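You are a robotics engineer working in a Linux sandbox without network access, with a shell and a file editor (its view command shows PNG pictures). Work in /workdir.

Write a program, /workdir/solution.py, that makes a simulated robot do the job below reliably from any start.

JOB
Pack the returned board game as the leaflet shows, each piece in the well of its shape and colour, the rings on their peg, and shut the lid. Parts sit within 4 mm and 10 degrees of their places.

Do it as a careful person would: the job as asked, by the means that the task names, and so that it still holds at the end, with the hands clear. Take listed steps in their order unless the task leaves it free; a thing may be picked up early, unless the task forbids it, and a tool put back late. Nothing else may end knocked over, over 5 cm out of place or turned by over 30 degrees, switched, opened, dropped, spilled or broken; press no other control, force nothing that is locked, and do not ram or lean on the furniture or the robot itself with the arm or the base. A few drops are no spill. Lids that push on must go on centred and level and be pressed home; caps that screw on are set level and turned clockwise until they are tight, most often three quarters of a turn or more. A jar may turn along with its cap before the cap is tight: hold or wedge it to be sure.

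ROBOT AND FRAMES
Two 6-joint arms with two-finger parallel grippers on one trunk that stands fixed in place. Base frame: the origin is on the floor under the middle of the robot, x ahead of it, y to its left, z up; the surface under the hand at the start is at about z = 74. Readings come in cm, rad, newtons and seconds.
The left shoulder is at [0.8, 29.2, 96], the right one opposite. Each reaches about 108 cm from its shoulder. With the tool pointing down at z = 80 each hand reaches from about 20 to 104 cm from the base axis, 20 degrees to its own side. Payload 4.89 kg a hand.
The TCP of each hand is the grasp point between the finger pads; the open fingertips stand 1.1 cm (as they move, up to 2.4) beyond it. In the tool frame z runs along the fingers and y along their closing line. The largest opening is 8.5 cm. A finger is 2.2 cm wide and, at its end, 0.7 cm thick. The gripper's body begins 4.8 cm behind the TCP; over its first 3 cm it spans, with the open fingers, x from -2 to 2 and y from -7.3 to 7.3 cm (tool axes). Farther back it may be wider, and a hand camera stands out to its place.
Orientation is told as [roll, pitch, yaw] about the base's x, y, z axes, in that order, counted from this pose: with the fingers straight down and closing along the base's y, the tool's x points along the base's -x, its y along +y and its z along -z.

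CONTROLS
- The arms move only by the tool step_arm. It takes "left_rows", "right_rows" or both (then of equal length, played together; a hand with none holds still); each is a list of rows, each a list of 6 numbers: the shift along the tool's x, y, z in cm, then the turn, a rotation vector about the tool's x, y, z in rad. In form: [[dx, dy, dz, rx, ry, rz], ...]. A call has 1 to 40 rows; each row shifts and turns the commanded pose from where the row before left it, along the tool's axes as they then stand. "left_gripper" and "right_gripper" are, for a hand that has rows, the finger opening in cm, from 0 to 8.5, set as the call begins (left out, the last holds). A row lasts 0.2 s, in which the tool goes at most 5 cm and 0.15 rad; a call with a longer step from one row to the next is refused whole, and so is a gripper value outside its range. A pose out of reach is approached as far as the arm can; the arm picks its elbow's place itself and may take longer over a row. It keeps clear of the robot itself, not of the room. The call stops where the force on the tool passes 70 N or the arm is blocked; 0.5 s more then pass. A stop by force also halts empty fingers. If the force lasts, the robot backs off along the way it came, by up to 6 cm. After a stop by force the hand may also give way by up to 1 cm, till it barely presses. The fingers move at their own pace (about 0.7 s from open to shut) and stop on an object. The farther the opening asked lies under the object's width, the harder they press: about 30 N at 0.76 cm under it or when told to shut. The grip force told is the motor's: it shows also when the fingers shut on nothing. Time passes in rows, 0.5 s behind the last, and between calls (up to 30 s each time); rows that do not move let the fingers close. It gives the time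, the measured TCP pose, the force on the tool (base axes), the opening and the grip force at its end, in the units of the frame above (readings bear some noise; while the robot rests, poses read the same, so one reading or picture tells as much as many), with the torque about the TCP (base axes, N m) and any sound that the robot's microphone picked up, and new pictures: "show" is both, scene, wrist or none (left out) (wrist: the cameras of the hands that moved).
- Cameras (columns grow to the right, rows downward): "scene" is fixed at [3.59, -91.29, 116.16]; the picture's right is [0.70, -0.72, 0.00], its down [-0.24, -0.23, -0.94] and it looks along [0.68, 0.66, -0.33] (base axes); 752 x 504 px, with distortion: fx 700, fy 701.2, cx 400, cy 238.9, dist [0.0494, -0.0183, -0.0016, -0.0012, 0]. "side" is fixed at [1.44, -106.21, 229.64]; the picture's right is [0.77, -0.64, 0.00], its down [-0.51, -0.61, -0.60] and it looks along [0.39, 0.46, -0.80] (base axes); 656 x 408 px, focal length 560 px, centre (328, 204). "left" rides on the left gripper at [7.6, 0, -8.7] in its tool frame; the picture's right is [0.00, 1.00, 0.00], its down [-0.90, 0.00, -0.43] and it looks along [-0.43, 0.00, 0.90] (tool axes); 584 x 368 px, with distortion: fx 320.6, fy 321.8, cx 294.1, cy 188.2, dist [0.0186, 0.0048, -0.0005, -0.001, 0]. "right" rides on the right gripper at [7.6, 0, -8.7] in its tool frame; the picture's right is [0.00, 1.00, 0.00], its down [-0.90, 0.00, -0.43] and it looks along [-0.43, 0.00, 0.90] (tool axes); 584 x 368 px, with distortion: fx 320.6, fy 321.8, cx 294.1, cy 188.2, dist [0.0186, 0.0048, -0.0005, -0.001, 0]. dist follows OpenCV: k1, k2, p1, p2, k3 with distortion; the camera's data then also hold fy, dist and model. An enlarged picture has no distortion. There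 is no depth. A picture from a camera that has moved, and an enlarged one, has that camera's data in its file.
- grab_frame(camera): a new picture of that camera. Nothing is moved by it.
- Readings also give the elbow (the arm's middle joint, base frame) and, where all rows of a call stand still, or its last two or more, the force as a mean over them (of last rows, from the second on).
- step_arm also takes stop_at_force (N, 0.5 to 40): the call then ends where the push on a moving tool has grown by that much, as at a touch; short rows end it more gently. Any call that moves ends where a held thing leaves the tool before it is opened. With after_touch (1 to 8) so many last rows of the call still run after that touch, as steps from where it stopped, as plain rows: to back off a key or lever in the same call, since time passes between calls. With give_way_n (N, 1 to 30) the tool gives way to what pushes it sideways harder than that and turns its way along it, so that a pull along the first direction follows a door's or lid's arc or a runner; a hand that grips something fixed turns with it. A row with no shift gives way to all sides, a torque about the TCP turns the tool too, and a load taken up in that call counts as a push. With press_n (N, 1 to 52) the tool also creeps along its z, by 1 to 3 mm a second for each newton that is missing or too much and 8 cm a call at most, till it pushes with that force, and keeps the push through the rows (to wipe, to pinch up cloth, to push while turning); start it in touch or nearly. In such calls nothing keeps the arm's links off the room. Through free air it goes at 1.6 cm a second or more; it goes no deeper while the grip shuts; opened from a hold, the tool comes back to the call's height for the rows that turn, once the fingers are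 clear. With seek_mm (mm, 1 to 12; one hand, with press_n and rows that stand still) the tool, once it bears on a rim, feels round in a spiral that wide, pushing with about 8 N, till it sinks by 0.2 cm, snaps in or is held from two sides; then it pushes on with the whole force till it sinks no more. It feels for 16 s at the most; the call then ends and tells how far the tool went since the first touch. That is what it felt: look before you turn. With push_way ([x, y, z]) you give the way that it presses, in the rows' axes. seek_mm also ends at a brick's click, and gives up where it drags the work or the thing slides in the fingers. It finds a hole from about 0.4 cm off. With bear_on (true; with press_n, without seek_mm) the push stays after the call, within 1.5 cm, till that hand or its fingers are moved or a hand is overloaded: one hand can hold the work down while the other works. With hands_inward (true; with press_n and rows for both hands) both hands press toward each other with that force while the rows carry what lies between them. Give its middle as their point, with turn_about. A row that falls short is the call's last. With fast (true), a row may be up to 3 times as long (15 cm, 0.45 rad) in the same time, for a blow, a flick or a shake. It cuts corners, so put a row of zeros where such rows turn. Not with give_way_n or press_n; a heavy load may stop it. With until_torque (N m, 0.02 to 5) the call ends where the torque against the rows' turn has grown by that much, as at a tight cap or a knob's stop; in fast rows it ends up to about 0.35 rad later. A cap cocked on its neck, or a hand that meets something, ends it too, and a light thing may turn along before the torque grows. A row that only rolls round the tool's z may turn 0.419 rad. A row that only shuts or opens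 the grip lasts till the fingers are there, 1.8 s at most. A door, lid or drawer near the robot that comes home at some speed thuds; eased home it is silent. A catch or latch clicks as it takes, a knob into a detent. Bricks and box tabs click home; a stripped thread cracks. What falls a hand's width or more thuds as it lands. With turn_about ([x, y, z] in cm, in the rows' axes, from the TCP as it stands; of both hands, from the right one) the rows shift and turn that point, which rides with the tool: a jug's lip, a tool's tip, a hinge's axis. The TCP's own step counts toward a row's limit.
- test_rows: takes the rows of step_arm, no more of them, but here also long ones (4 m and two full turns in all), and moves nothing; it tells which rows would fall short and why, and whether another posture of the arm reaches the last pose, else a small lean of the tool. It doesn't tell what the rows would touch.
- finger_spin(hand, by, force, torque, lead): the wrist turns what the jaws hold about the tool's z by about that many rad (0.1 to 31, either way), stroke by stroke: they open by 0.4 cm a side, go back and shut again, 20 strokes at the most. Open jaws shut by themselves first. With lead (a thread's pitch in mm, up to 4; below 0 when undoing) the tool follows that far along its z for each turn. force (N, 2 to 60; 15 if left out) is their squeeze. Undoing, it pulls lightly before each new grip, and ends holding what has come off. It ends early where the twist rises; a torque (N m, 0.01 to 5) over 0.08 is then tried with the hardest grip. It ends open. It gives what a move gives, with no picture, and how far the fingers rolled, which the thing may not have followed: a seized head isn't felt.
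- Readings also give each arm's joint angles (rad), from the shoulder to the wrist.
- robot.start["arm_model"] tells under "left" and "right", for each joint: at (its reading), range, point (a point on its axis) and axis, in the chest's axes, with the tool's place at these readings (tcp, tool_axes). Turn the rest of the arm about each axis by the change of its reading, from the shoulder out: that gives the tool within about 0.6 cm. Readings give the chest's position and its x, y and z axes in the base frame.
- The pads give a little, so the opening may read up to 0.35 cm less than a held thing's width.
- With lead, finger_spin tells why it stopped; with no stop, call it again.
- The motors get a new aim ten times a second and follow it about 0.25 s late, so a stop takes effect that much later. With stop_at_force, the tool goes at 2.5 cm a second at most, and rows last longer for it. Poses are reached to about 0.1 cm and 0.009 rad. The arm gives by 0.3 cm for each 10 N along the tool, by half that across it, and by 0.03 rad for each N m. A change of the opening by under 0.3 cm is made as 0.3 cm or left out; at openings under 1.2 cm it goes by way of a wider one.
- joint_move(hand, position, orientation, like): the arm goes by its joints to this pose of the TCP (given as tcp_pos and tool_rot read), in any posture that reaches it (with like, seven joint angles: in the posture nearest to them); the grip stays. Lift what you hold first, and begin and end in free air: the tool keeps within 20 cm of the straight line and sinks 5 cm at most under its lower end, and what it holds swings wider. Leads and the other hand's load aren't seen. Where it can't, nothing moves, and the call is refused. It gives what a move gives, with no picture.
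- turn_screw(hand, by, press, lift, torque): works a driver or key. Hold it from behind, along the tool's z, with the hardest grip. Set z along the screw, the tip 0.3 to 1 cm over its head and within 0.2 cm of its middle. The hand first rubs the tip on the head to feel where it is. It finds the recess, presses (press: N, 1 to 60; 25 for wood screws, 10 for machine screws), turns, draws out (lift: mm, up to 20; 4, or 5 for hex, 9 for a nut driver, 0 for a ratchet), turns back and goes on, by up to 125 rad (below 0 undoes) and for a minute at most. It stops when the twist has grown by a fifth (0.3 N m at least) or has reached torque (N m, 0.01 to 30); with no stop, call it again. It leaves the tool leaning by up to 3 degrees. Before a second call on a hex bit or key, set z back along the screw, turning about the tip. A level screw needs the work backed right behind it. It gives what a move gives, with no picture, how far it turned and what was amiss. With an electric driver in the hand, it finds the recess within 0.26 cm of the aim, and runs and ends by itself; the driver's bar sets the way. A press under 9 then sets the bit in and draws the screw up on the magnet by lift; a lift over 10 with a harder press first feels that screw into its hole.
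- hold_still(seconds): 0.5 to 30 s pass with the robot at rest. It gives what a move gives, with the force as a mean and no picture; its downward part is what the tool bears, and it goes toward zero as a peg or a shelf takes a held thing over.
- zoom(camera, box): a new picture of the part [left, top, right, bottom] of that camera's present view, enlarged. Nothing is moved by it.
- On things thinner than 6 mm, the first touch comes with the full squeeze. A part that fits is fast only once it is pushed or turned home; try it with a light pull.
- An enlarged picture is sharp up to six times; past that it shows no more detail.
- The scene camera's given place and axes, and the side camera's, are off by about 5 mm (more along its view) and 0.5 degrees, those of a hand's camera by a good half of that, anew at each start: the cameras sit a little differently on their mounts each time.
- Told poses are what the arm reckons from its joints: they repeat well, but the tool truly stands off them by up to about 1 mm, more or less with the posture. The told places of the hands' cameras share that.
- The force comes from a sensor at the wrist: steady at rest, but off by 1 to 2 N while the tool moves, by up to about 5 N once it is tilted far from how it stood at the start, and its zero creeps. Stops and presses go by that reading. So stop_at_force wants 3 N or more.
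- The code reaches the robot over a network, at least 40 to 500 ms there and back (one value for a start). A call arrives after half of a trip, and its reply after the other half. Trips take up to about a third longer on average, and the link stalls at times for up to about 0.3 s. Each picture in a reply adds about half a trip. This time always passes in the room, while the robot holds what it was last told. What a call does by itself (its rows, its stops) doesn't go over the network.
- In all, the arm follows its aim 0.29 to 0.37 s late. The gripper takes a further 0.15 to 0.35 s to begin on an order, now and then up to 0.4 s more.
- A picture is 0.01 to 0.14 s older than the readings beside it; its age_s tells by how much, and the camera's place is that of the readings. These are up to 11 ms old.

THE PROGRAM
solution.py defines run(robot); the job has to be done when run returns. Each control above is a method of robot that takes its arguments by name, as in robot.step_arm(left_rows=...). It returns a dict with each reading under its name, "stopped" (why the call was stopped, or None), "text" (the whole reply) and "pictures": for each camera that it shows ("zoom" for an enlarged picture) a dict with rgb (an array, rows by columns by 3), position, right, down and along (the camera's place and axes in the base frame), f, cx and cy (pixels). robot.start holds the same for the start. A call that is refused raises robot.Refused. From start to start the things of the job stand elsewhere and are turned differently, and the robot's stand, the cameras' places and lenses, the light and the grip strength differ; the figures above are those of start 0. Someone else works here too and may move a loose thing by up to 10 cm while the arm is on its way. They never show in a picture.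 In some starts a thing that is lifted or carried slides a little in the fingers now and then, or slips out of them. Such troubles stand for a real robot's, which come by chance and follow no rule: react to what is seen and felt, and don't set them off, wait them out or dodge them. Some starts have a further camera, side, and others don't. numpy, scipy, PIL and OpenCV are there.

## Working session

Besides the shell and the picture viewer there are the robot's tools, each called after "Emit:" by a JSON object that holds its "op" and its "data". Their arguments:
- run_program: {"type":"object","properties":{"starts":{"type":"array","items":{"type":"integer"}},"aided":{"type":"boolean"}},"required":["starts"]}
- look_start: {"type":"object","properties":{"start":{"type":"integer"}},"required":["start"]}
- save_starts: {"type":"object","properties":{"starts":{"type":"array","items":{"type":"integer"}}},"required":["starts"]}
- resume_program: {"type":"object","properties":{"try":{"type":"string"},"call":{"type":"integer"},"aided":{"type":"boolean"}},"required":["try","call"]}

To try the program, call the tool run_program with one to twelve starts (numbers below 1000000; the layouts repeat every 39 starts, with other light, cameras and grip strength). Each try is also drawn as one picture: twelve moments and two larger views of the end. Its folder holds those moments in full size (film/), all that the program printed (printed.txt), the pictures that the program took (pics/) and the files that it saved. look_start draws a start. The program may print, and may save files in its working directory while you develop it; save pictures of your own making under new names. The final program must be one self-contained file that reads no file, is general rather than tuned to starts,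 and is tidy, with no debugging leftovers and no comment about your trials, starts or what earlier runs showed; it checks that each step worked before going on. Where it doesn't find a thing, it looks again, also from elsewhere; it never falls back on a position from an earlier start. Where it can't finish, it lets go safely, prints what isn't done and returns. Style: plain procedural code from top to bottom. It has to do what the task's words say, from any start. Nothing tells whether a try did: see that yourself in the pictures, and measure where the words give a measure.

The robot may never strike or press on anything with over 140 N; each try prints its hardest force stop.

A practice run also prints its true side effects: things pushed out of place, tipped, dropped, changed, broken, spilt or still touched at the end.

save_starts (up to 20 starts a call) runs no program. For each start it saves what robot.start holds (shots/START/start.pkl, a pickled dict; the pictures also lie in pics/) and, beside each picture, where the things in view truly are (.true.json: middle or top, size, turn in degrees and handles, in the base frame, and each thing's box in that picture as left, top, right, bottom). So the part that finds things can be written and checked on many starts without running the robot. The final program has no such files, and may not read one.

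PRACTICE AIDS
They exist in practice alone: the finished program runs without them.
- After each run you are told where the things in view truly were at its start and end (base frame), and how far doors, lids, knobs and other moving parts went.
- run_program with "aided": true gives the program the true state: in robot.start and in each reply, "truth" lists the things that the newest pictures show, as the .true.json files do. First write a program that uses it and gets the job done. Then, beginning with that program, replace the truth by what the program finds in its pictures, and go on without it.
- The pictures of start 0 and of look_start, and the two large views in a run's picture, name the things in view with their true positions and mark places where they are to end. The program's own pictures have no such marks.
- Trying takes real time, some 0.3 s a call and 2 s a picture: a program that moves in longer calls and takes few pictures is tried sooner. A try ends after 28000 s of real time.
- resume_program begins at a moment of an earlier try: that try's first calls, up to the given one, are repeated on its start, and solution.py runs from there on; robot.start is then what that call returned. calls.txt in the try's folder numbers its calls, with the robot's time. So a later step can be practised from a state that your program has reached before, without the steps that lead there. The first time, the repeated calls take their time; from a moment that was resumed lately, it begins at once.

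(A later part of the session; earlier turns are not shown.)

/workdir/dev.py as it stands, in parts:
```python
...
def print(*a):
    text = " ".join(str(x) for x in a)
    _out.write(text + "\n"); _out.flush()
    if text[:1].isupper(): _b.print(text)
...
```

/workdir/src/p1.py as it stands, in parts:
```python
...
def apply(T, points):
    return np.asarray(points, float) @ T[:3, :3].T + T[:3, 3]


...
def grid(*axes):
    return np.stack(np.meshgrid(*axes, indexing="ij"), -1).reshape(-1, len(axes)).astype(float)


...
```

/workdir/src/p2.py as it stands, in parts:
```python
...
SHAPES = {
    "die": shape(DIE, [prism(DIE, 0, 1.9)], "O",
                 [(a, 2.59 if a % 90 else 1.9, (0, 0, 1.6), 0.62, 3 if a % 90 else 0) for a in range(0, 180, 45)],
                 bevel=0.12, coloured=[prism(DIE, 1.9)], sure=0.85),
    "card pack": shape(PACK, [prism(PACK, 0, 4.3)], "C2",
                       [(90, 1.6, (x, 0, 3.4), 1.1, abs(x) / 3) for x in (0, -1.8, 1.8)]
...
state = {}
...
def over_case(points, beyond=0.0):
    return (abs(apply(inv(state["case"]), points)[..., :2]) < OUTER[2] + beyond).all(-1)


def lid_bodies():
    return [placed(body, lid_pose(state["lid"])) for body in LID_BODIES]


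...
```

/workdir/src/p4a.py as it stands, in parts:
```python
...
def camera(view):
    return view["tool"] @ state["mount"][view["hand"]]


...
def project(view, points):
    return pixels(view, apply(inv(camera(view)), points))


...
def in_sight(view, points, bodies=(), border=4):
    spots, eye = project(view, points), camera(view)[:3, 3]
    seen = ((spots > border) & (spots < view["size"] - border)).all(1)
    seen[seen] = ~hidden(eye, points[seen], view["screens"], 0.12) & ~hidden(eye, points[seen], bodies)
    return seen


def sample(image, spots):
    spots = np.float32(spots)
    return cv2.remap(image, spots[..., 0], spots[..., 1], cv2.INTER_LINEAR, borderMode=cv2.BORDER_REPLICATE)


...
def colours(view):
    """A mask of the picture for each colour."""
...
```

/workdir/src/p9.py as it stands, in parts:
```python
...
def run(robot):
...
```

```bash
cd /workdir; for s in 9 6 7 2; do echo "== $s"; grep -v "picture at\|   case \|search\|   sand \|examine" runs/039_start$s/dev.txt | tail -n +12 | cut -c1-130 | head -60; done
```

```text
== 9
   seated 0.94 0.67 [-0.04 -0.01] boat
yellow boat 162.2
   fit 0.81 True 0.0
   take right [ 85.6 -40.8] 0.72 0.15 0.0 0 1.0
   grip 0.92 [-0.02  0.07  0.  ]
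   load 0.84 0.85 [-0. -0.  0.] [-0. -0.  0.]
   load 0.85 0.87 [ 0. -0. -0.] [-0. -0.  0.]
   entry [-0.02  0.06  1.14]
   down stopped in row 11 [-0.    0.01 -0.03] 0.0
   seated 0.92 0.63 [0.02 0.04] boat
black sand timer 215.7
   fit 0.88 True 0.01
   take right [ 76.1 -51.3] 0.52 0.09 0.46 0 1.5
   fit 0.74 True 0.0
   take right [ 76.2 -51.4] 0.57 0.09 0.03 8 1.4
   grip 0.85 [-0.05  0.07  0.01]
   TESTDROP 0
The black sand timer slipped out of the fingers.
   at [73.  -7.4 78.5] [6.4 2.9 4.5] 263.9
   TIMER 0 views 4 score 0.73 err 0.79 up 0.82 at [ 6.2 -0.1  2.9] true [ 6.  -0.2  2.2]
   TIMER 1 views 6 score 0.79 err 0.44 up 0.53 at [ 6.  -0.   2.6] true [ 5.9 -0.1  2.2]
   fit 0.64 False 0.11
   take right [71.3 -3.7] 0.79 0.11 0.03 8 3.2
   bad grip None 1.78 0.4 [ 0.01 -0.02  0.01]
   TIMER 2 views 3 score 0.9 err 0.51 up 0.66 at [ 6.1 -0.   2.7] true [ 6.1 -0.2  2.2]
   TIMER 3 views 5 score 0.82 err 0.59 up 0.7 at [6.2 0.  2.8] true [ 6.1 -0.1  2.2]
   fit 0.7 False 0.03
   take right [71.5 -3.7] 0.82 0.03 0.02 11 5.1
   bad grip None 1.85 0.0 [ 0.01 -0.1  -0.05]
   TIMER 4 views 3 score 0.94 err 0.15 up 0.07 at [ 6.  -0.1  2.1] true [ 6.1 -0.2  2.2]
   TIMER 5 views 5 score 0.85 err 0.11 up -0.08 at [ 6.2 -0.1  2.1] true [ 6.1 -0.2  2.2]
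   no plan [(array([71., -4.]), np.float64(0.85))]
   TIMER 6 views 3 score 0.72 err 0.75 up 0.91 at [ 6.4 -0.1  2.9] true [ 6.1 -0.2  2.2]
   TIMER 7 views 5 score 0.78 err 0.37 up -0.23 at [ 6.5 -0.4  2.2] true [ 6.1 -0.3  2.2]
   seated 0.85 0.74 [-0.08 -0.17] boat
   seated 0.96 0.67 [-0.08 -0.03] boat
   no plan [(array([71., -4.]), np.float64(0.78))]
   dig 5.05 0.0
   fit 0.41 False 0.11
   TIMER 8 views 4 score 0.86 err 0.07 up 0.12 at [ 6.1 -0.2  2.3] true [ 6.1 -0.2  2.2]
   TIMER 9 views 6 score 0.89 err 0.03 up 0.08 at [ 6.1 -0.2  2.2] true [ 6.1 -0.1  2.2]
   take left [70.6 -3.7] 0 0.0 0.0 32 6.5
   no plan [(array([71., -4.]), np.float64(0.89))]
   dig 5.02 0.0
   fit 0.83 False 0.1
   take left [70.9 -3.6] 0.89 0.1 0.02 10 7.3
   short True [ 0.09 -0.04 -0.04] 0.35
   grip 0.57 [ 0.11 -0.06  0.02]
   load 0.63 0.68 0.58 [-0.   -0.02  0.  ] [ 0.  0. -0.]
   relayed [57.9 16.  75.3] 0.0
   TIMER 10 views 3 score 0.29 err 9.36 up 0.74 at [ 26.5 -23.2   2.2] true [ 17.3 -21.6   1.2]
   no plan []
   TIMER 11 views 3 score 0.08 err 30.78 up 1.0 at [-6.3 -1.9  2.8] true [ 17.3 -21.5   1.2]
   TIMER 12 views 3 score 0.19 err 23.0 up 0.76 at [27.3 -1.   3.3] true [ 17.4 -21.6   1.2]
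   TIMER 13 views 3 score 0.34 err 11.33 up -0.78 at [ 26.1 -28.5   2.3] true [ 17.3 -21.5   1.2]
   no plan []
   behind 0 32 (np.float64(15.223373741763593), 'left', array([ 1.  , 19.5 ,  0.96,  0.35,  1.  ]))
   ajar 116 0.9386702
   raised 114.5 114.5 0.0
   no plan []
== 6
   seated 1.04 0.62 [-0.01 -0.  ] boat
yellow boat 223.1
   fit 1.03 True 0.0
   take right [ 91.  -29.1] 0.86 0.1 0.0 40 5.7
   grip 0.95 [-0.    0.06 -0.  ]
   load 0.89 [ 0. -0.  0.] [ 0. -0. -0.]
   load 0.97 [-0.    0.01 -0.  ] [ 0. -0. -0.]
   entry [-0.02  0.01  1.07]
   down stopped in row 11 [0.01 0.02 0.02] 0.01
   seated 1.0 0.79 [0.03 0.03] boat
black sand timer 286.9
   fit 0.83 True 0.0
   take right [ 64.1 -33.7] 0.56 0.08 0.01 0 1.3
   grip 0.87 [ 0.01  0.06 -0.  ]
   TESTDROP 0
The black sand timer slipped out of the fingers.
   at [77.7 -0.2 78.4] [6.3 2.9 4.4] 317.9
   TIMER 0 views 4 score 0.66 err 0.03 up 1.0 at [6.4 2.8 2.8] true [6.4 2.9 2.8]
   TIMER 1 views 6 score 0.69 err 0.04 up 1.0 at [6.5 2.8 2.8] true [6.5 2.9 2.8]
Round 0 filled True [0.1 0.1 2.2] calls 109
black sand timer 406.8
   fit 0.97 False 0.06
   take left [77.6 -0.3] 0.69 0.06 0.0 0 0.7
   grip 0.77 [0.02 0.08 0.  ]
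   TESTDROP 1
The black sand timer slipped out of the fingers.
   at [77.1 -0.6 75.4] [6.7 2.3 1.4] 443.4
   TIMER 2 views 4 score 0.76 err 0.39 up -0.5 at [3.9 4.7 2.5] true [3.7 4.9 2.3]
   TIMER 3 views 6 score 0.9 err 0.07 up -0.19 at [3.8 4.9 2.3] true [3.8 4.9 2.3]
   fit 0.83 False 0.11
   take left [78.   1.4] 0.9 0.11 0.01 4 6.2
   grip 0.55 [0.01 0.07 0.  ]
   load 0.52 0.51 0.52 0.62 [0.   0.03 0.  ] [-0.   -0.   -0.01]
   relayed [ 68.2 -19.2  75.3] 0.0
   TIMER 4 views 3 score 0.48 err 0.14 up -0.01 at [24.8 -4.1  1.3] true [24.8 -4.   1.2]
   TIMER 5 views 5 score 0.44 err 0.08 up 0.01 at [24.9 -3.9  1.3] true [24.8 -3.9  1.2]
   no plan []
   behind 2 118 (np.float64(3.0446747483527186), 'left', array([-1.  , 19.5 ,  0.96,  0.35, -1.  ]))
   ajar 94 1.0
   fit 0.76 True 0.0
   take right [94.9 -3. ] 0.68 0.02 0.06 32 2.2
   grip 0.84 [0.02 0.07 0.01]
   load 0.77 0.79 [ 0.   -0.01 -0.  ] [ 0. -0. -0.]
   relayed [ 70.  -18.   76.4] 1.0
   raised 115.0 115.0 0.0
   no plan []
   TIMER 6 views 3 score 0.13 err 34.43 up 0.99 at [-9.6 -2.2  2.9] true [24.7 -3.9  1.2]
   TIMER 7 views 3 score 0.19 err 2.62 up -0.34 at [22.4 -3.8  2.4] true [24.8 -4.   1.2]
   no plan []
   behind 0 127 (0, None, None)
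   TIMER 8 views 3 score 0.13 err 27.44 up 0.99 at [-2.6 -2.2  2.9] true [24.8 -4.1  1.2]
   TIMER 9 views 3 score 0.24 err 0.97 up -0.08 at [25.5 -3.3  1.2] true [24.7 -3.9  1.2]
Round 1 filled False [18.3 -6.7  0.6] calls 273
Took 1223 s real, 273 calls
== 7
   load 0.9 [-0.   -0.01 -0.  ] [0. 0. 0.]
   load 0.86 0.84 [-0.   -0.01  0.  ] [ 0. -0.  0.]
   entry [0.02 0.02 1.11]
   down stopped in row 11 [ 0.05  0.06 -0.03] 0.01
   seated 1.04 0.66 [0.08 0.03] boat
yellow boat 244.6
   fit 0.6 True 0.01
   take right [ 76.1 -43.6] 0.46 0.09 0.03 0 0.9
   grip 0.91 [ 0.01  0.05 -0.  ]
   load 0.93 [-0.  0. -0.] [-0. -0. -0.]
   load 0.93 [0. 0. 0.] [-0.  0. -0.]
   entry [ 0.01 -0.15  1.14]
   down stopped in row 10 [ 0.02 -0.    0.01] 0.0
   seated 0.97 0.68 [-0.   -0.01] boat
black sand timer 298.4
   fit 0.84 True 0.0
   take right [ 56.4 -28.4] 0.66 0.02 0.03 0 1.0
   grip 0.79 [0.   0.07 0.  ]
   TESTDROP 0
The black sand timer slipped out of the fingers.
   at [ 75.8 -11.4  76.4] [6.3 2.8 2.4] 327.3
   TIMER 0 views 4 score 0.62 err 0.09 up 1.0 at [6.3 2.8 2.8] true [6.2 2.9 2.8]
   TIMER 1 views 6 score 0.65 err 0.1 up 1.0 at [6.4 2.9 2.8] true [6.3 3.  2.8]
Round 0 filled True [-0.1  0.2  2.2] calls 118
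black sand timer 413.3
   fit 0.79 False 0.03
   take left [ 75.8 -11.5] 0.65 0.03 0.02 0 0.7
   grip 0.54 [ 0.   -0.03  0.  ]
   TESTDROP 1
The black sand timer slipped out of the fingers.
   at [ 76.4 -12.1  75.4] [7.  3.3 1.4] 447.5
   TIMER 2 views 4 score 0.66 err 0.12 up 1.0 at [7.  3.3 3.5] true [7.  3.3 3.6]
   TIMER 3 views 6 score 0.68 err 0.16 up 1.0 at [6.9 3.3 3.5] true [6.9 3.4 3.6]
   fit 0.68 False 0.05
   take right [ 76.4 -12. ] 0.68 0.05 0.04 0 0.8
   grip 0.62 [-0.03  0.03 -0.  ]
   load 0.66 0.68 0.69 [-0.   -0.02 -0.  ] [0. 0. 0.]
   load 0.59 0.64 0.66 0.63 [-0.  0.  0.] [-0. -0. -0.]
   entry [0.04 0.05 1.1 ]
   down stopped in row 11 [ 0.03  0.03 -0.12] 0.0
   seated 0.75 0.38 [-0.01  0.03] sand timer
Round 1 filled True [-0.1  0.1  2.2] calls 170
black sand timer 609.7
   fit 0.68 False 0.05
   take left [ 75.9 -11.5] 0.68 0.05 0.02 0 0.7
   grip 0.56 [ 0.07 -0.02  0.  ]
   TESTDROP 2
The black sand timer slipped out of the fingers.
   at [75.4 -5.7 75.4] [0.6 2.5 1.4] 645.1
   TIMER 4 views 4 score 0.66 err 0.31 up 0.21 at [3.8 4.7 2.2] true [3.8 4.7 2.5]
   TIMER 5 views 6 score 0.83 err 0.13 up -0.31 at [3.8 4.7 2.4] true [3.8 4.7 2.5]
   fit 0.74 False 0.09
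   take right [76.4 -7.2] 0.83 0.09 0.01 3 6.6
   grip 0.65 [0.03 0.05 0.  ]
   load 0.79 0.79 [-0.    0.02  0.  ] [-0.   -0.    0.01]
   relayed [63.8 28.  75.2] 0.0
   TIMER 6 views 3 score 0.51 err 0.2 up 0.01 at [-33.3  -6.3   1. ] true [-33.4  -6.3   1.2]
   TIMER 7 views 5 score 0.51 err 0.16 up -0.0 at [-33.3  -6.3   1.1] true [-33.4  -6.3   1.2]
   fit 0.75 False 0.01
   take left [63.8 28. ] 0.51 0.01 0.02 40 11.2
== 2
   seated 0.88 0.69 [-0.02  0.01] boat
yellow boat 172.4
   fit 0.57 True 0.0
   take right [ 73.3 -41.9] 0.5 0.27 0.04 8 1.1
   grip 0.87 [0.25 0.11 0.04]
   load 0.81 0.89 [-0.02 -0.    0.1 ] [-0.   -0.01  0.  ]
   load 0.88 [-0.02 -0.01  0.1 ] [-0.   -0.01  0.  ]
   entry [-0.06  0.05  1.16]
   down stopped in row 11 [ 0.01 -0.02 -0.11] 0.1
   seated 0.87 0.7 [-0.17 -0.  ] boat
black sand timer 229.2
   no plan []
   behind 1 17 (np.float64(15.223373741763593), 'left', array([ 1.  , 19.5 ,  0.96,  0.35,  1.  ]))
   ajar 115 0.9221807
   fit 0.78 True 0.01
   take right [ 71.5 -17.5] 0.63 0.13 0.07 0 1.0
   grip 0.86 [0.01 0.1  0.  ]
   load 0.87 0.86 [-0. -0. -0.] [ 0. -0.  0.]
   relayed [ 64.1 -31.9  74. ] 1.0
   raised 114.7 114.7 0.0
   fit 0.83 True 0.0
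   take right [ 64. -32.] 0.6 0.15 0.01 8 1.4
   grip 0.78 [-0.   0.1  0. ]
   load 0.71 0.71 0.71 [0.   0.01 0.  ] [ 0. -0.  0.]
   load 0.59 0.6 0.61 0.6 [-0.    0.03  0.  ] [ 0. -0.  0.]
   entry [-0.06  0.03  1.1 ]
   down stopped in row 11 [-0.02  0.03  0.01] 0.03
   seated 0.7 0.34 [-0.03  0.03] sand timer
Round 0 filled True [ 0.1 -0.   2.2] calls 148
black sand timer 500.8
   fit 0.77 False 0.17
   take left [66.  -2.9] 0.6 0.17 0.01 0 0.6
   grip 0.55 [-0.03 -0.08 -0.  ]
   TESTDROP 1
The black sand timer slipped out of the fingers.
   at [66.4 -3.2 75.4] [5.9 3.1 1.4] 535.7
   TIMER 0 views 4 score 0.75 err 0.61 up -0.51 at [8.6 1.7 2.6] true [9.  1.4 2.3]
   TIMER 1 views 6 score 0.74 err 0.08 up -0.33 at [9.1 1.5 2.3] true [9.1 1.5 2.3]
   no plan [(array([65., -3.]), np.float64(0.74))]
   TIMER 2 views 3 score 0.75 err 0.63 up -0.52 at [8.7 1.7 2.6] true [9.1 1.4 2.3]
   TIMER 3 views 5 score 0.74 err 0.12 up -0.09 at [9.1 1.4 2.4] true [9.  1.5 2.3]
   seated 0.76 0.66 [-0.08 -0.01] boat
   seated 0.95 0.67 [-0.04  0.01] boat
   fit 0.73 False 0.13
   take left [65.  -2.8] 0.74 0.13 0.05 24 11.4
   grip 0.5 [ 0.02 -0.11  0.01]
   load 0.52 0.57 0.55 0.67 [-0.   -0.01  0.  ] [-0.  0.  0.]
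   relayed [68.2 16.  75.2] 0.0
   TIMER 4 views 3 score 0.47 err 0.12 up -0.01 at [  6.2 -16.1   1.2] true [  6.1 -16.1   1.2]
   TIMER 5 views 5 score 0.51 err 0.1 up -0.01 at [  6.2 -16.1   1.2] true [  6.1 -16.1   1.2]
   fit 0.75 False 0.13
   take left [68.3 16. ] 0.51 0.13 0.02 32 9.7
   grip 0.48 [-0.01 -0.09  0.01]
   load 0.74 0.74 [ 0.   -0.09  0.  ] [ 0.  0. -0.]
   relayed [80.  26.  74.1] 1.0
   fit 0.61 True 0.01
   take left [80. 26.] 0.5 0.21 0.0 16 1.6
   grip 0.51 [ 0.01 -0.06  0.  ]
   load 0.67 0.64 0.62 [-0.   -0.02  0.  ] [ 0. -0. -0.]
   load 0.58 0.63 0.62 0.68 [-0.   -0.02 -0.  ] [ 0.  0. -0.]
```

```bash
cd /workdir; cat off.py | head -60; cat > tc.py <<'E'
import pickle,glob,os,sys,importlib.util,subprocess,numpy as np,cv2
subprocess.run('cat src/p1.py src/p2.py src/p3.py src/p4a.py src/p4b.py src/p5.py src/p6.py src/p7.py src/p8.py src/p8b.py src/p9.py > /tmp/sol_%d.py'%os.getpid(),shell=True,cwd='/workdir')
spec=importlib.util.spec_from_file_location('S','/tmp/sol_%d.py'%os.getpid()); S=importlib.util.module_from_spec(spec); spec.loader.exec_module(S)
S.print=lambda *a:None
def split():
    os.makedirs('tcases',exist_ok=True)
    for f in glob.glob('runs/*/cases.pkl'):
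        name=f.split('/')[1]
        if glob.glob(f'tcases/{name}_*'): continue
        for n,c in enumerate(pickle.load(open(f,'rb'))): pickle.dump(c,open(f'tcases/{name}_{n}.pkl','wb'))
def load(name):
    c=pickle.load(open(f'/workdir/tcases/{name}.pkl','rb')); S.state.clear(); S.state.update(pickle.loads(c['state']))
    for p in S.state['pieces']:
        if p['place']: p['place']=[q for q in S.PLACES if np.allclose(q['pose'],p['place']['pose'])][0]
    for v in c['views']:
        v['lens']['rgb']=cv2.imdecode(v['lens']['rgb'],1); v['rgb']=cv2.GaussianBlur(v['lens']['rgb'].astype(np.float32),(0,0),0.8)
    return c
def names(pat='*'):
    return sorted((os.path.basename(f)[:-4] for f in glob.glob(f'/workdir/tcases/{pat}.pkl')),key=lambda s:(s.rsplit('_',1)[0],int(s.rsplit('_',1)[1])))
def crop(v,at,size=200,span=4.5,img=None,T=None):
    p=S.project(v,np.array([at]))[0]; sc=v['lens']['f']/np.linalg.norm(S.camera(v)[:3,3]-at); k=size/(2*span*sc)
    M=np.array([[k,0,size/2-k*p[0]],[0,k,size/2-k*p[1]]]); out=cv2.warpAffine(v['lens']['rgb'] if img is None else img,M,(size,size),flags=cv2.INTER_CUBIC)
    if T is not None:
        for q in S.project(v,S.apply(T,S.SHAPES['sand timer']['edges'][:,:3])): cv2.circle(out,tuple(np.int32(M@np.r_[q,1])),1,(255,0,255),-1)
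    return out
def sheet(rows,path='v/a.png'):
    w=max(len(r) for r in rows); z=rows[0][0]*0
    cv2.imwrite(path,np.vstack([np.hstack(r+[z]*(w-len(r))) for r in rows])[...,::-1])
if __name__=='__main__': split()
E
export OMP_NUM_THREADS=1; python3 tc.py; ls tcases | wc -l; du -sh tcases; df -h /workdir | tail -1
cat > y1.py <<'E'
from tc import *
rows=[]
for n in sys.argv[1:]:
    c=load('039_start'+n); print(n,c['truth'],c['score'])
    rows.append([crop(v,np.array(c['truth']['centre']),240) for v in c['views'][:6]])
sheet(rows)
E
python3 y1.py 9_10 6_5 7_7 2_5 9_9
```

```text
import sys,glob,time
from logs import *
from mont import mont
from truth import truth
for f in sorted(glob.glob('/workdir/src/p*.py')): exec(compile(open(f).read(),f,'exec'))
_view_of=view_of
def view_of(shot,hand):
    v=_view_of(shot,hand); v['told']=frame(unit(np.array(shot['down'])),unit(np.array(shot['along'])),shot['position']); return v
def camera(view):
    M=state['mount'][view['hand']]
    return view['tool']@M if norm(M[:3,3])>3 else view.get('told',view['tool']@EYE)@M
np.set_printoptions(precision=2,suppress=True,linewidth=200)
KIND={'die':'die','pack':'card pack','boat':'boat','timer':'sand timer','ring':'ring','tile':'island'}
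def true_pieces(s):
    out=[]
    for t in truth(s%39):
        w=t['name'].split(); T=pose([*t['centre'][:2],74],[0,0,np.radians(t['yaw'])])
        if w[-1]=='case': case=T; continue
        k=KIND[w[-1]]; out.append(dict(kind=k,colour={'ring':'orange','island':'green','sand timer':'black'}.get(k,w[0]),pose=T))
    return case,out
def survey_views(d):
    state.update(mount={h:np.eye(4) for h in HANDS},scenery=[],pieces=[]); state['lid holders']={}; V=[]
    for c,p,r in pics(d):
        state['reading']=r; V.append(view_of(p,c))
    state['tint']={h:table_tint([v for v in V if v['hand']==h]) for h in HANDS}
    return V
S12=[1, 2, 6, 7, 9, 11, 17, 23, 30, 33, 34, 38]
def draw_body(im,v,b,col=(255,0,255),k=1):
    h=cv2.convexHull(np.float32(project(v,b['corners']))); cv2.polylines(im,[np.int32(((h+.5)*k-.5)*16)],True,col,1,cv2.LINE_AA,4)
def draw_pts(im,v,Q,col=(0,0,255),k=1):
    for q in project(v,Q): cv2.circle(im,tuple(np.int32(((q+.5)*k-.5)*16)),14,col,-1,cv2.LINE_AA,4)
def bgr(v,k=1): return cv2.resize(np.ascontiguousarray(v['lens']['rgb'][...,::-1]),None,fx=k,fy=k,interpolation=cv2.INTER_CUBIC)
class _R: pass
def restore(d,call,cache={}):
    if d not in cache: cache[d]=load(d),pickle.load(open(f'/workdir/runs/{d}/states.pkl','rb'))
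    (start,log),S=cache[d]; state.clear(); state.update(pickle.loads(S[call])); r=log[call][2]; state['reading']=r; state.setdefault('lid holders',{}); state.setdefault('tries',0); state.setdefault('dice',np.random.default_rng(0))
    state['robot']=_R(); state['robot'].start=start
    for p in state['pieces']:
        if p['place']: p['place']=[q for q in PLACES if np.allclose(q['pose'],p['place']['pose'])][0]
    h=list(r['pictures'])[0]; return view_of(r['pictures'][h],h)
def drawn(v,k=2,case=True):
    im=bgr(v,k)
    if case and 'case' in state:
        m=case_marks(v,state['case'])
        if len(m): draw_pts(im,v,apply(state['case'],m[:,:3]),(0,255,255),k)
    for p in state['pieces']:
        m=piece_marks(p['kind'],[])(v,p['pose'])
        if len(m): draw_pts(im,v,apply(p['pose'],m[:,:3]),(255,0,255),k)
    return im
234
342M	tcases
/dev/vda        252G  6.9G   75G   9% /
9_10 {'name': 'sand timer', 'centre': [59.9, 16.0, 75.2], 'size': [2.8, 2.4, 4.4], 'yaw': -89.0, 'tilt': 90, 'foot_top_z': [74.0, 76.4]} 0.28933495819557964
6_5 {'name': 'sand timer', 'centre': [70.1, -18.4, 75.2], 'size': [2.8, 2.4, 4.4], 'yaw': -59.0, 'tilt': 90, 'foot_top_z': [73.4, 77.0]} 0.4398397513278206
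7_7 {'name': 'sand timer', 'centre': [66.0, 28.1, 75.2], 'size': [2.8, 2.4, 4.4], 'yaw': 90.0, 'tilt': 90, 'foot_top_z': [73.4, 77.0]} 0.5138882250236505
2_5 {'name': 'sand timer', 'centre': [66.2, 16.0, 75.2], 'size': [2.8, 2.4, 4.4], 'yaw': 90.0, 'tilt': 90, 'foot_top_z': [73.4, 77.0]} 0.506308959974457
9_9 {'name': 'sand timer', 'centre': [73.0, -4.3, 76.2], 'size': [2.8, 2.4, 4.4], 'yaw': -105.0, 'tilt': 85, 'foot_top_z': [74.3, 78.1]} 0.88678002485045
```

View /workdir/v/a.png

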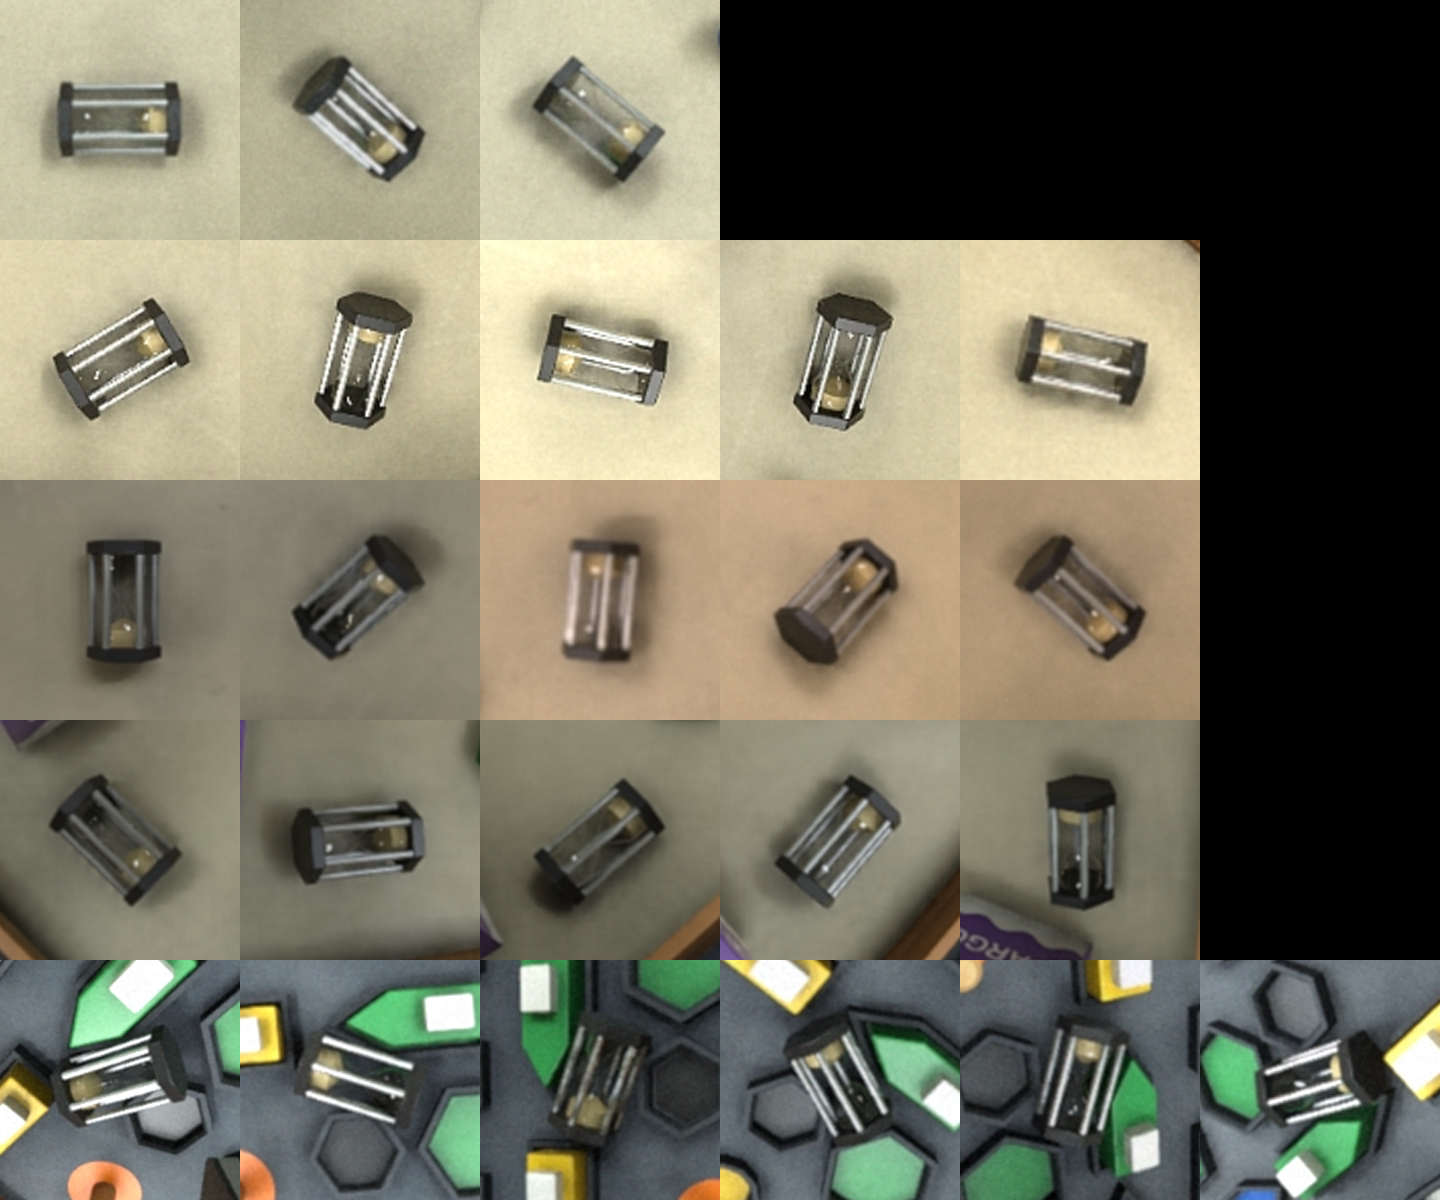

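```bash
cd /workdir; cat > y2.py <<'E'
from tc import *
out=[]
for n in names():
    c=load(n); t=c['truth']
    if not t: print(n,'no truth',c['score']); continue
    p=np.array(t['centre']); mid=S.apply(c['T'],[0,0,2.2]); seen=sum(S.in_sight(v,p[None],S.lid_bodies())[0] for v in c['views'])
    kind=('case' if S.over_case(p) else 'table')+('_up' if t['tilt']<20 or t['tilt']>160 else '_lying')
    if seen<2 or abs(p-c['aim'])[:2].max()>19: kind='absent'
    tilt=np.degrees(np.arccos(np.clip(c['T'][2,2],-1,1)))
    out.append((kind,n,len(c['views']),seen,round(c['score'],2),round(np.linalg.norm(mid-p),2),round(tilt),t['tilt']))
pickle.dump(out,open('tkinds.pkl','wb'))
for k in sorted({o[0] for o in out}):
    o=[x for x in out if x[0]==k]; print(k,len(o))
    print('  '+' '.join(f"{x[1][9:]}:{x[4]:.2f}/{x[5]:.1f}/{x[6]-x[7]}" for x in o))
E
OMP_NUM_THREADS=1 python3 y2.py;  grep -v "picture at\|   case \|search\|   sand \|examine" runs/039_start7/dev.txt | tail -n +70 | cut -c1-130 | head -12; grep -v "picture at\|   case \|search\|   sand \|examine" runs/039_start2/dev.txt | tail -n +72 | cut -c1-130 | head -16
```

```text
absent 12
  2_7:0.03/13.5/4 2_9:0.03/17.6/89 6_6:0.13/34.4/-84 6_8:0.13/27.4/-84 7_11:0.30/23.6/62 7_12:0.15/40.7/-90 7_13:0.09/33.5/90 7_14:0.29/35.1/48 9_11:0.08/30.8/-88 9_12:0.19/23.0/-49 9_14:0.16/46.1/54 9_15:0.17/26.1/-86
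case_lying 98
  1_0:0.84/0.2/2 1_1:0.86/0.1/1 1_2:0.85/0.1/0 1_3:0.71/0.1/-10 1_14:0.78/0.4/14 1_15:0.91/0.0/1 1_20:0.70/0.1/-17 1_21:0.74/0.3/-10 1_22:0.84/0.1/0 1_23:0.75/0.1/-5 1_52:0.85/0.1/0 1_53:0.84/0.1/-1 1_58:0.90/0.1/0 1_59:0.90/0.0/0 108_2:0.81/0.5/17 108_3:0.89/0.1/0 108_6:0.78/0.1/-20 108_7:0.74/0.1/-20 108_8:0.57/0.4/-54 108_9:0.75/0.1/-1 108_14:0.76/0.3/0 108_15:0.79/0.2/-1 108_22:0.65/0.6/-42 108_23:0.79/0.1/-4 2_0:0.75/0.6/16 2_1:0.74/0.1/5 2_2:0.75/0.6/18 2_3:0.74/0.1/-9 3_2:0.72/0.3/16 3_3:0.77/0.0/0 3_4:0.60/0.2/8 3_5:0.71/0.1/1 3_6:0.75/0.1/1 3_7:0.82/0.1/1 3_8:0.73/0.8/29 3_9:0.80/0.2/10 3_12:0.81/0.4/19 3_13:0.76/0.6/12 3_16:0.73/0.7/22 3_17:0.84/0.0/0 4_2:0.68/0.9/-55 4_3:0.78/0.0/-3 4_8:0.71/0.4/16 4_9:0.75/0.3/15 4_10:0.87/0.1/-1 4_11:0.85/0.1/-2 4_12:0.83/0.2/4 4_13:0.89/0.0/0 4_16:0.81/0.1/-1 4_17:0.88/0.1/0 5_2:0.83/0.2/3 5_3:0.85/0.5/1 5_6:0.79/0.3/-27 5_7:0.73/0.1/-9 5_8:0.74/0.5/25 5_9:0.79/0.1/0 5_10:0.79/0.8/31 5_11:0.75/0.6/18 5_12:0.74/1.1/39 5_13:0.86/0.1/0 5_14:0.78/0.3/-12 5_15:0.82/0.0/1 5_18:0.83/0.8/18 5_19:0.79/0.5/11 5_22:0.74/0.1/-24 5_23:0.70/0.2/-22 5_24:0.80/0.1/-8 5_25:0.76/0.2/-9 5_26:0.76/0.3/11 5_27:0.77/0.2/9 6_2:0.76/0.4/19 6_3:0.90/0.1/0 7_4:0.66/0.3/-30 7_5:0.83/0.1/0 7_8:0.73/0.6/27 7_9:0.83/0.2/0 8_0:0.81/0.0/0 8_1:0.67/0.8/-53 8_2:0.80/0.6/27 8_3:0.86/0.2/2 8_8:0.75/0.5/29 8_9:0.88/0.1/0 8_14:0.76/0.2/-15 8_15:0.84/0.1/3 8_18:0.74/0.1/2 8_19:0.70/0.1/1 8_20:0.87/0.1/1 8_21:0.89/0.1/0 9_0:0.73/0.8/-50 9_1:0.79/0.4/-27 9_2:0.90/0.5/-36 9_3:0.82/0.6/-39 9_4:0.94/0.1/1 9_5:0.85/0.1/10 9_6:0.72/0.8/-60 9_7:0.78/0.4/19 9_8:0.86/0.1/-2 9_9:0.89/0.0/0
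case_up 43
  1_12:0.67/0.1/0 1_13:0.71/0.1/0 1_56:0.66/0.0/0 1_57:0.68/0.0/0 108_0:0.61/0.1/0 108_1:0.66/0.1/0 108_4:0.51/0.2/4 108_5:0.54/0.1/0 108_10:0.65/0.1/0 108_11:0.63/0.1/0 108_12:0.71/0.1/1 108_13:0.71/0.1/0 108_18:0.59/0.1/0 108_19:0.59/0.3/5 108_20:0.60/0.2/1 108_21:0.63/0.1/0 2_6:0.28/15.8/48 2_8:0.33/21.7/145 2_10:0.34/22.2/144 3_0:0.70/0.0/0 3_1:0.70/0.0/0 3_20:0.67/0.0/0 3_21:0.66/0.1/0 4_4:0.71/0.1/0 4_5:0.69/0.1/1 4_6:0.66/0.1/2 4_7:0.73/0.0/0 4_18:0.70/0.1/1 4_19:0.69/0.1/1 5_0:0.64/0.0/0 5_1:0.65/0.1/0 6_0:0.66/0.0/0 6_1:0.69/0.0/0 7_0:0.62/0.1/0 7_1:0.65/0.1/0 7_2:0.66/0.1/1 7_3:0.68/0.2/1 8_6:0.65/0.1/0 8_7:0.66/0.1/0 8_10:0.75/0.1/0 8_11:0.76/0.1/0 8_12:0.66/0.1/1 8_13:0.70/0.1/1
table_lying 79
  1_4:0.46/0.2/-1 1_5:0.49/0.1/-1 1_6:0.51/0.1/1 1_7:0.46/0.1/0 1_8:0.44/0.2/0 1_9:0.47/0.2/0 1_10:0.50/0.1/1 1_11:0.47/0.1/1 1_16:0.45/0.1/0 1_17:0.49/0.1/-1 1_18:0.51/0.2/0 1_19:0.53/0.1/1 1_24:0.51/0.1/0 1_25:0.50/0.1/0 1_26:0.53/0.1/0 1_27:0.54/0.1/0 1_28:0.50/0.2/0 1_29:0.50/0.2/0 1_30:0.50/0.1/0 1_31:0.49/0.0/0 1_32:0.45/0.2/1 1_33:0.47/0.1/1 1_34:0.52/0.2/1 1_35:0.53/0.2/0 1_36:0.48/0.2/1 1_37:0.51/0.2/0 1_38:0.53/0.2/1 1_39:0.54/0.2/1 1_40:0.46/0.1/0 1_41:0.47/0.1/0 1_42:0.51/0.1/0 1_43:0.50/0.1/0 1_44:0.46/0.1/0 1_45:0.48/0.2/-1 1_46:0.52/0.1/0 1_47:0.52/0.1/0 1_48:0.51/0.2/-1 1_49:0.50/0.1/0 1_50:0.53/0.1/1 1_51:0.52/0.2/0 1_54:0.52/0.1/0 1_55:0.56/0.1/0 1_60:0.53/0.1/0 1_61:0.49/0.2/0 108_16:0.50/0.1/0 108_17:0.52/0.1/0 2_4:0.47/0.1/1 2_5:0.51/0.1/1 3_10:0.55/0.1/0 3_11:0.52/0.1/0 3_14:0.49/0.1/0 3_15:0.51/0.0/0 3_18:0.54/0.1/0 3_19:0.50/0.1/0 4_14:0.47/0.2/-1 4_15:0.46/0.1/-1 5_4:0.51/0.1/0 5_5:0.50/0.0/-1 5_16:0.46/0.1/0 5_17:0.49/0.0/0 5_20:0.57/0.1/0 5_21:0.54/0.1/0 5_28:0.52/0.1/0 5_29:0.50/0.1/0 6_4:0.48/0.1/0 6_5:0.44/0.1/-1 6_7:0.19/2.6/20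 6_9:0.24/1.0/4 7_6:0.51/0.2/0 7_7:0.51/0.2/0 7_10:0.34/15.9/-60 8_4:0.53/0.1/1 8_5:0.52/0.1/0 8_16:0.51/0.1/0 8_17:0.52/0.1/0 8_22:0.56/0.1/0 8_23:0.53/0.1/0 9_10:0.29/9.4/-48 9_13:0.34/11.3/51
table_up 2
  4_0:0.55/0.1/0 4_1:0.54/0.1/0
   fit 0.75 False 0.01
   take left [63.8 28. ] 0.51 0.01 0.02 40 11.2
   grip 0.59 [ 0.03 -0.03  0.02]
   load 0.64 0.67 0.68 [-0.    0.01 -0.  ] [-0. -0. -0.]
   load 0.64 0.64 0.65 [-0.    0.01  0.  ] [-0. -0. -0.]
   entry [-0.02 -0.03  1.12]
   down stopped in row 7  [-0.02 -0.02  0.67] 0.01
   load 0.64 0.65 0.69 [-0.    0.01  0.  ] [ 0. -0.  0.]
   load 0.62 0.64 0.64 [-0.    0.01  0.  ] [-0.  0. -0.]
   entry [-0.01 -0.01  1.02]
   down stopped in row 6  [-0.02  0.01  0.67] 0.01
   load 0.64 0.67 0.71 [-0.    0.01  0.  ] [-0.  0. -0.]
   entry [-0.03  0.    1.07]
   down stopped in row 10 [-0.02 -0.01  0.01] 0.02
   seated 0.57 0.29 [ 0.01 -0.05] sand timer
Round 1 filled True [-0.  -0.   2.2] calls 258
black sand timer 867.9
   fit 0.73 False 0.17
   take left [65.9 -2.9] 0.5 0.17 0.03 0 0.7
   grip 0.59 [ 0.03 -0.06  0.  ]
   TESTDROP 2
The black sand timer slipped out of the fingers.
   at [66.2 -6.9 75.4] [6.1 6.8 1.4] 901.0
   TIMER 6 views 4 score 0.28 err 15.77 up 0.67 at [21.4  3.7  2.1] true [6.  6.6 3.6]
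   no plan []
   behind 1 11 (np.float64(15.223373741763593), 'left', array([ 1.  , 19.5 ,  0.96,  0.35,  1.  ]))
   ajar 116 0.983028
   raised 114.7 114.7 0.0
```

```bash
cd /workdir; grep -v "picture at\|   case \|search\|   sand \|examine\|load\|TIMER" runs/039_start1/dev.txt | awk '/Round 3/,/Round 4/' | cut -c1-110 | head -70; cat > y3.py <<'E'
from tc import *
K=pickle.load(open('tkinds.pkl','rb')); rng=np.random.default_rng(0)
for kind in ('table_lying','case_lying','case_up'):
    seen=set()
    for o in K:
        run=o[1].rsplit('_',1)[0]
        if o[0]!=kind or o[5]>0.15 or abs(o[6]-o[7])>2 or o[2]<5 or run in seen: continue
        seen.add(run); c=load(o[1]); T=c['T']; txt=[]
        for v in c['views'][:5]:
            rgb=v['rgb']/S.state['tint'][v['hand']]; P=S.apply(T,S.grid([-.3,0,.3],[-.3,0,.3],[0.9,1.2]))
            q=S.sample(rgb,S.project(v,P)[None]); h,p,l=cv2.cvtColor(q,cv2.COLOR_RGB2HSV)[0].T; k=np.argsort(-p)[:8]
            txt.append(f"{np.median(h[k]):3.0f}/{np.median(p[k]):.2f}/{np.median(l[k]):.2f}")
        print(kind,o[1][9:].ljust(7),' '.join(txt))
E
OMP_NUM_THREADS=1 python3 y3.py
```

```text
Round 3 filled True [ 0.  -0.   2.2] calls 488
black sand timer 1542.2
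   fit 0.88 False 0.03
   take left [76.9 -8.8] 0.53 0.03 0.02 16 0.9
   grip 0.69 [ 0.    0.01 -0.  ]
   TESTDROP 1
The black sand timer slipped out of the fingers.
   at [77.2 -9.6 75.4] [6.9 2.  1.4] 1572.8
   fit 0.44 False 0.09
   take left [76.5 -7.3] 0.74 0.09 0.09 32 7.4
   fit 0.51 False 0.16
   take left [76.5 -7.4] 0.74 0.16 0.03 32 8.6
   fit 0.54 False 0.11
   take left [76.7 -7.5] 0.74 0.11 0.02 40 8.2
   bad grip stopped in row 5 (left hand):  5.64 0.1 [ 0.02 -0.05  1.26]
   fit 0.83 False 0.17
   take right [76.1 -7.1] 0.75 0.17 0.05 24 8.8
   grip 0.52 [0.02 0.06 0.01]
   relayed [94.9 -1.9 75.3] 0.0
   fit 0.87 False 0.08
   take right [94.9 -1.9] 0.5 0.08 0.02 40 9.8
   grip 0.48 [-0.    0.04 -0.  ]
   relayed [ 94.9 -15.9  75.2] 0.0
   fit 0.75 False 0.04
   take right [ 94.8 -15.9] 0.54 0.04 0.0 48 8.5
   grip 0.53 [0.   0.06 0.  ]
   relayed [94.9 -1.9 75.3] 0.0
   fit 0.84 False 0.04
   take right [94.8 -1.9] 0.5 0.04 0.02 32 9.1
   grip 0.62 [0.01 0.07 0.01]
   relayed [ 94.9 -15.8  75.2] 0.0
   fit 0.77 False 0.11
   take right [ 94.8 -15.9] 0.49 0.11 0.05 16 8.0
   grip 0.5 [ 0.08  0.05 -0.02]
   relayed [94.1  1.1 75.3] 0.0
   fit 0.81 False 0.07
   take right [94.   1.1] 0.47 0.07 0.02 32 9.6
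   grip 0.55 [-0.    0.05 -0.  ]
   relayed [ 94.1 -12.9  75. ] 0.0
   fit 0.78 False 0.06
   take right [ 94.1 -12.9] 0.53 0.06 0.03 32 8.2
   grip 0.55 [0.02 0.04 0.01]
   relayed [94.   1.  75.3] 0.0
   fit 0.84 False 0.09
   take right [93.9  1. ] 0.51 0.09 0.01 40 8.3
   grip 0.45 [0.01 0.05 0.01]
   relayed [ 94.1 -13.   75.1] 0.0
   fit 0.8 False 0.15
   take right [ 94. -13.] 0.54 0.15 0.03 40 8.9
   grip 0.45 [-0.    0.08 -0.  ]
   relayed [94.9 -1.8 75.3] 0.0
   fit 0.86 False 0.07
   take right [94.9 -1.9] 0.47 0.07 0.06 56 13.5
   grip 0.65 [0.02 0.06 0.03]
   relayed [ 95.  -15.9  75.2] 0.0
   fit 0.89 False 0.03
   take right [ 94.9 -15.9] 0.5 0.03 0.01 32 7.8
   grip 0.53 [0.01 0.08 0.01]
   relayed [95.  -1.9 75.3] 0.0
   fit 0.85 False 0.12
   take right [94.9 -1.9] 0.48 0.12 0.04 40 11.4
   grip 0.57 [0.01 0.06 0.01]
   relayed [ 94.9 -15.8  75.1] 0.0
   fit 0.79 False 0.13
   take right [ 94.9 -15.9] 0.52 0.13 0.02 40 10.0
   grip 0.47 [0.01 0.09 0.01]
   relayed [98.  -1.1 75.3] 0.0
   fit 0.73 False 0.14
   take right [97.9 -1.1] 0.5 0.14 0.03 48 9.1
   grip 0.5 [-0.01  0.06 -0.02]
table_lying 1_5      45/0.32/0.84  46/0.30/0.88  46/0.38/0.64  47/0.26/0.60  53/0.20/0.20
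table_lying 108_17   45/0.40/0.44  46/0.32/0.77  45/0.36/0.47  46/0.30/0.79  46/0.39/0.62
table_lying 2_5      46/0.33/0.71  45/0.42/0.42  45/0.35/0.51  46/0.27/0.98  46/0.29/0.72
table_lying 3_11     45/0.36/0.65  45/0.38/0.67  46/0.27/0.79  47/0.26/0.94  46/0.32/0.80
table_lying 4_15     46/0.33/0.72  46/0.29/0.70  46/0.31/0.68  45/0.39/0.62  44/0.34/0.52
table_lying 5_5      46/0.31/0.78  46/0.37/0.72  46/0.28/0.88  45/0.20/1.00  47/0.28/0.82
table_lying 6_5      48/0.37/0.68  47/0.26/0.99  48/0.26/1.08  45/0.40/0.58  46/0.28/0.82
table_lying 8_5      46/0.36/0.56  45/0.27/0.78  46/0.27/0.77  46/0.38/0.73  45/0.34/0.77
case_lying 1_1      46/0.28/0.66  46/0.30/0.76  46/0.26/0.77  45/0.32/0.55  45/0.33/0.70
case_lying 108_3    45/0.30/1.00  49/0.15/0.52  45/0.28/0.87  46/0.19/0.39  45/0.35/0.57
case_lying 3_3      45/0.39/0.38  47/0.32/0.80  46/0.32/0.73  48/0.26/0.48  46/0.35/0.71
case_lying 4_11     47/0.43/0.44  45/0.32/0.57  46/0.29/0.85  45/0.25/1.01  46/0.44/0.52
case_lying 5_9      44/0.32/0.79  45/0.39/0.43  44/0.23/0.78  45/0.36/0.58  46/0.30/0.69
case_lying 6_3      45/0.29/0.72  46/0.30/0.90  46/0.34/0.70  55/0.17/0.51  45/0.40/0.56
case_lying 7_5      45/0.23/0.98  43/0.23/0.56  37/0.21/0.20  83/0.08/0.12  45/0.30/0.61
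case_lying 8_9      47/0.34/0.75  45/0.31/0.78  46/0.23/0.77  46/0.34/0.74  46/0.32/0.69
case_lying 9_9      51/0.35/0.58  47/0.30/0.76  46/0.37/0.60  47/0.31/0.72  45/0.30/0.76
case_up 1_13     45/0.34/0.62 206/0.06/0.39  45/0.33/0.64  30/0.45/0.61  45/0.36/0.49
case_up 108_1    46/0.32/0.48  50/0.19/0.36  44/0.29/0.48  43/0.30/0.55  46/0.36/0.68
case_up 3_1      46/0.32/0.41 216/0.07/0.31  45/0.34/0.81  46/0.33/0.61  45/0.33/0.84
case_up 4_5      44/0.31/0.63 210/0.04/0.42  45/0.38/0.71  45/0.36/0.67  44/0.17/0.46
case_up 5_1      42/0.29/0.49 194/0.05/0.42  45/0.35/0.66  47/0.11/0.42  45/0.32/0.76
case_up 6_1      45/0.32/0.75 138/0.03/0.38  45/0.39/0.55  45/0.34/0.67  45/0.35/0.69
case_up 7_1      44/0.31/0.71  44/0.30/0.44  43/0.22/0.39  45/0.30/0.45  44/0.33/0.81
case_up 8_7     207/0.04/0.59  45/0.36/0.60  46/0.26/0.50  37/0.28/0.38  47/0.25/0.53
```

```bash
cd /workdir; cat > y4.py <<'E'
from tc import *
rows=[]
for n,k in [('9_10',0),('6_5',2),('7_10',0),('2_6',1),('1_5',3)]:
    c=load('039_start'+n); v=c['views'][k]; rgb=v['rgb']/S.state['tint'][v['hand']]; h,p,l=cv2.split(cv2.cvtColor(rgb,cv2.COLOR_RGB2HSV))
    m=S.colours(v); s=(abs(h-45)<8)*((p+0.25*l.clip(max=1)-0.35)/0.25).clip(0,1)
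    g=lambda a:np.uint8(np.dstack([a]*3)*255)
    rows.append([cv2.resize(x,(480,302),interpolation=cv2.INTER_AREA) for x in (v['lens']['rgb'],g(s),np.uint8(np.dstack([m['sand'],m['posts'],m['dark']])*255))])
sheet(rows)
E
OMP_NUM_THREADS=1 python3 y4.py
```

```text
(no output)
```

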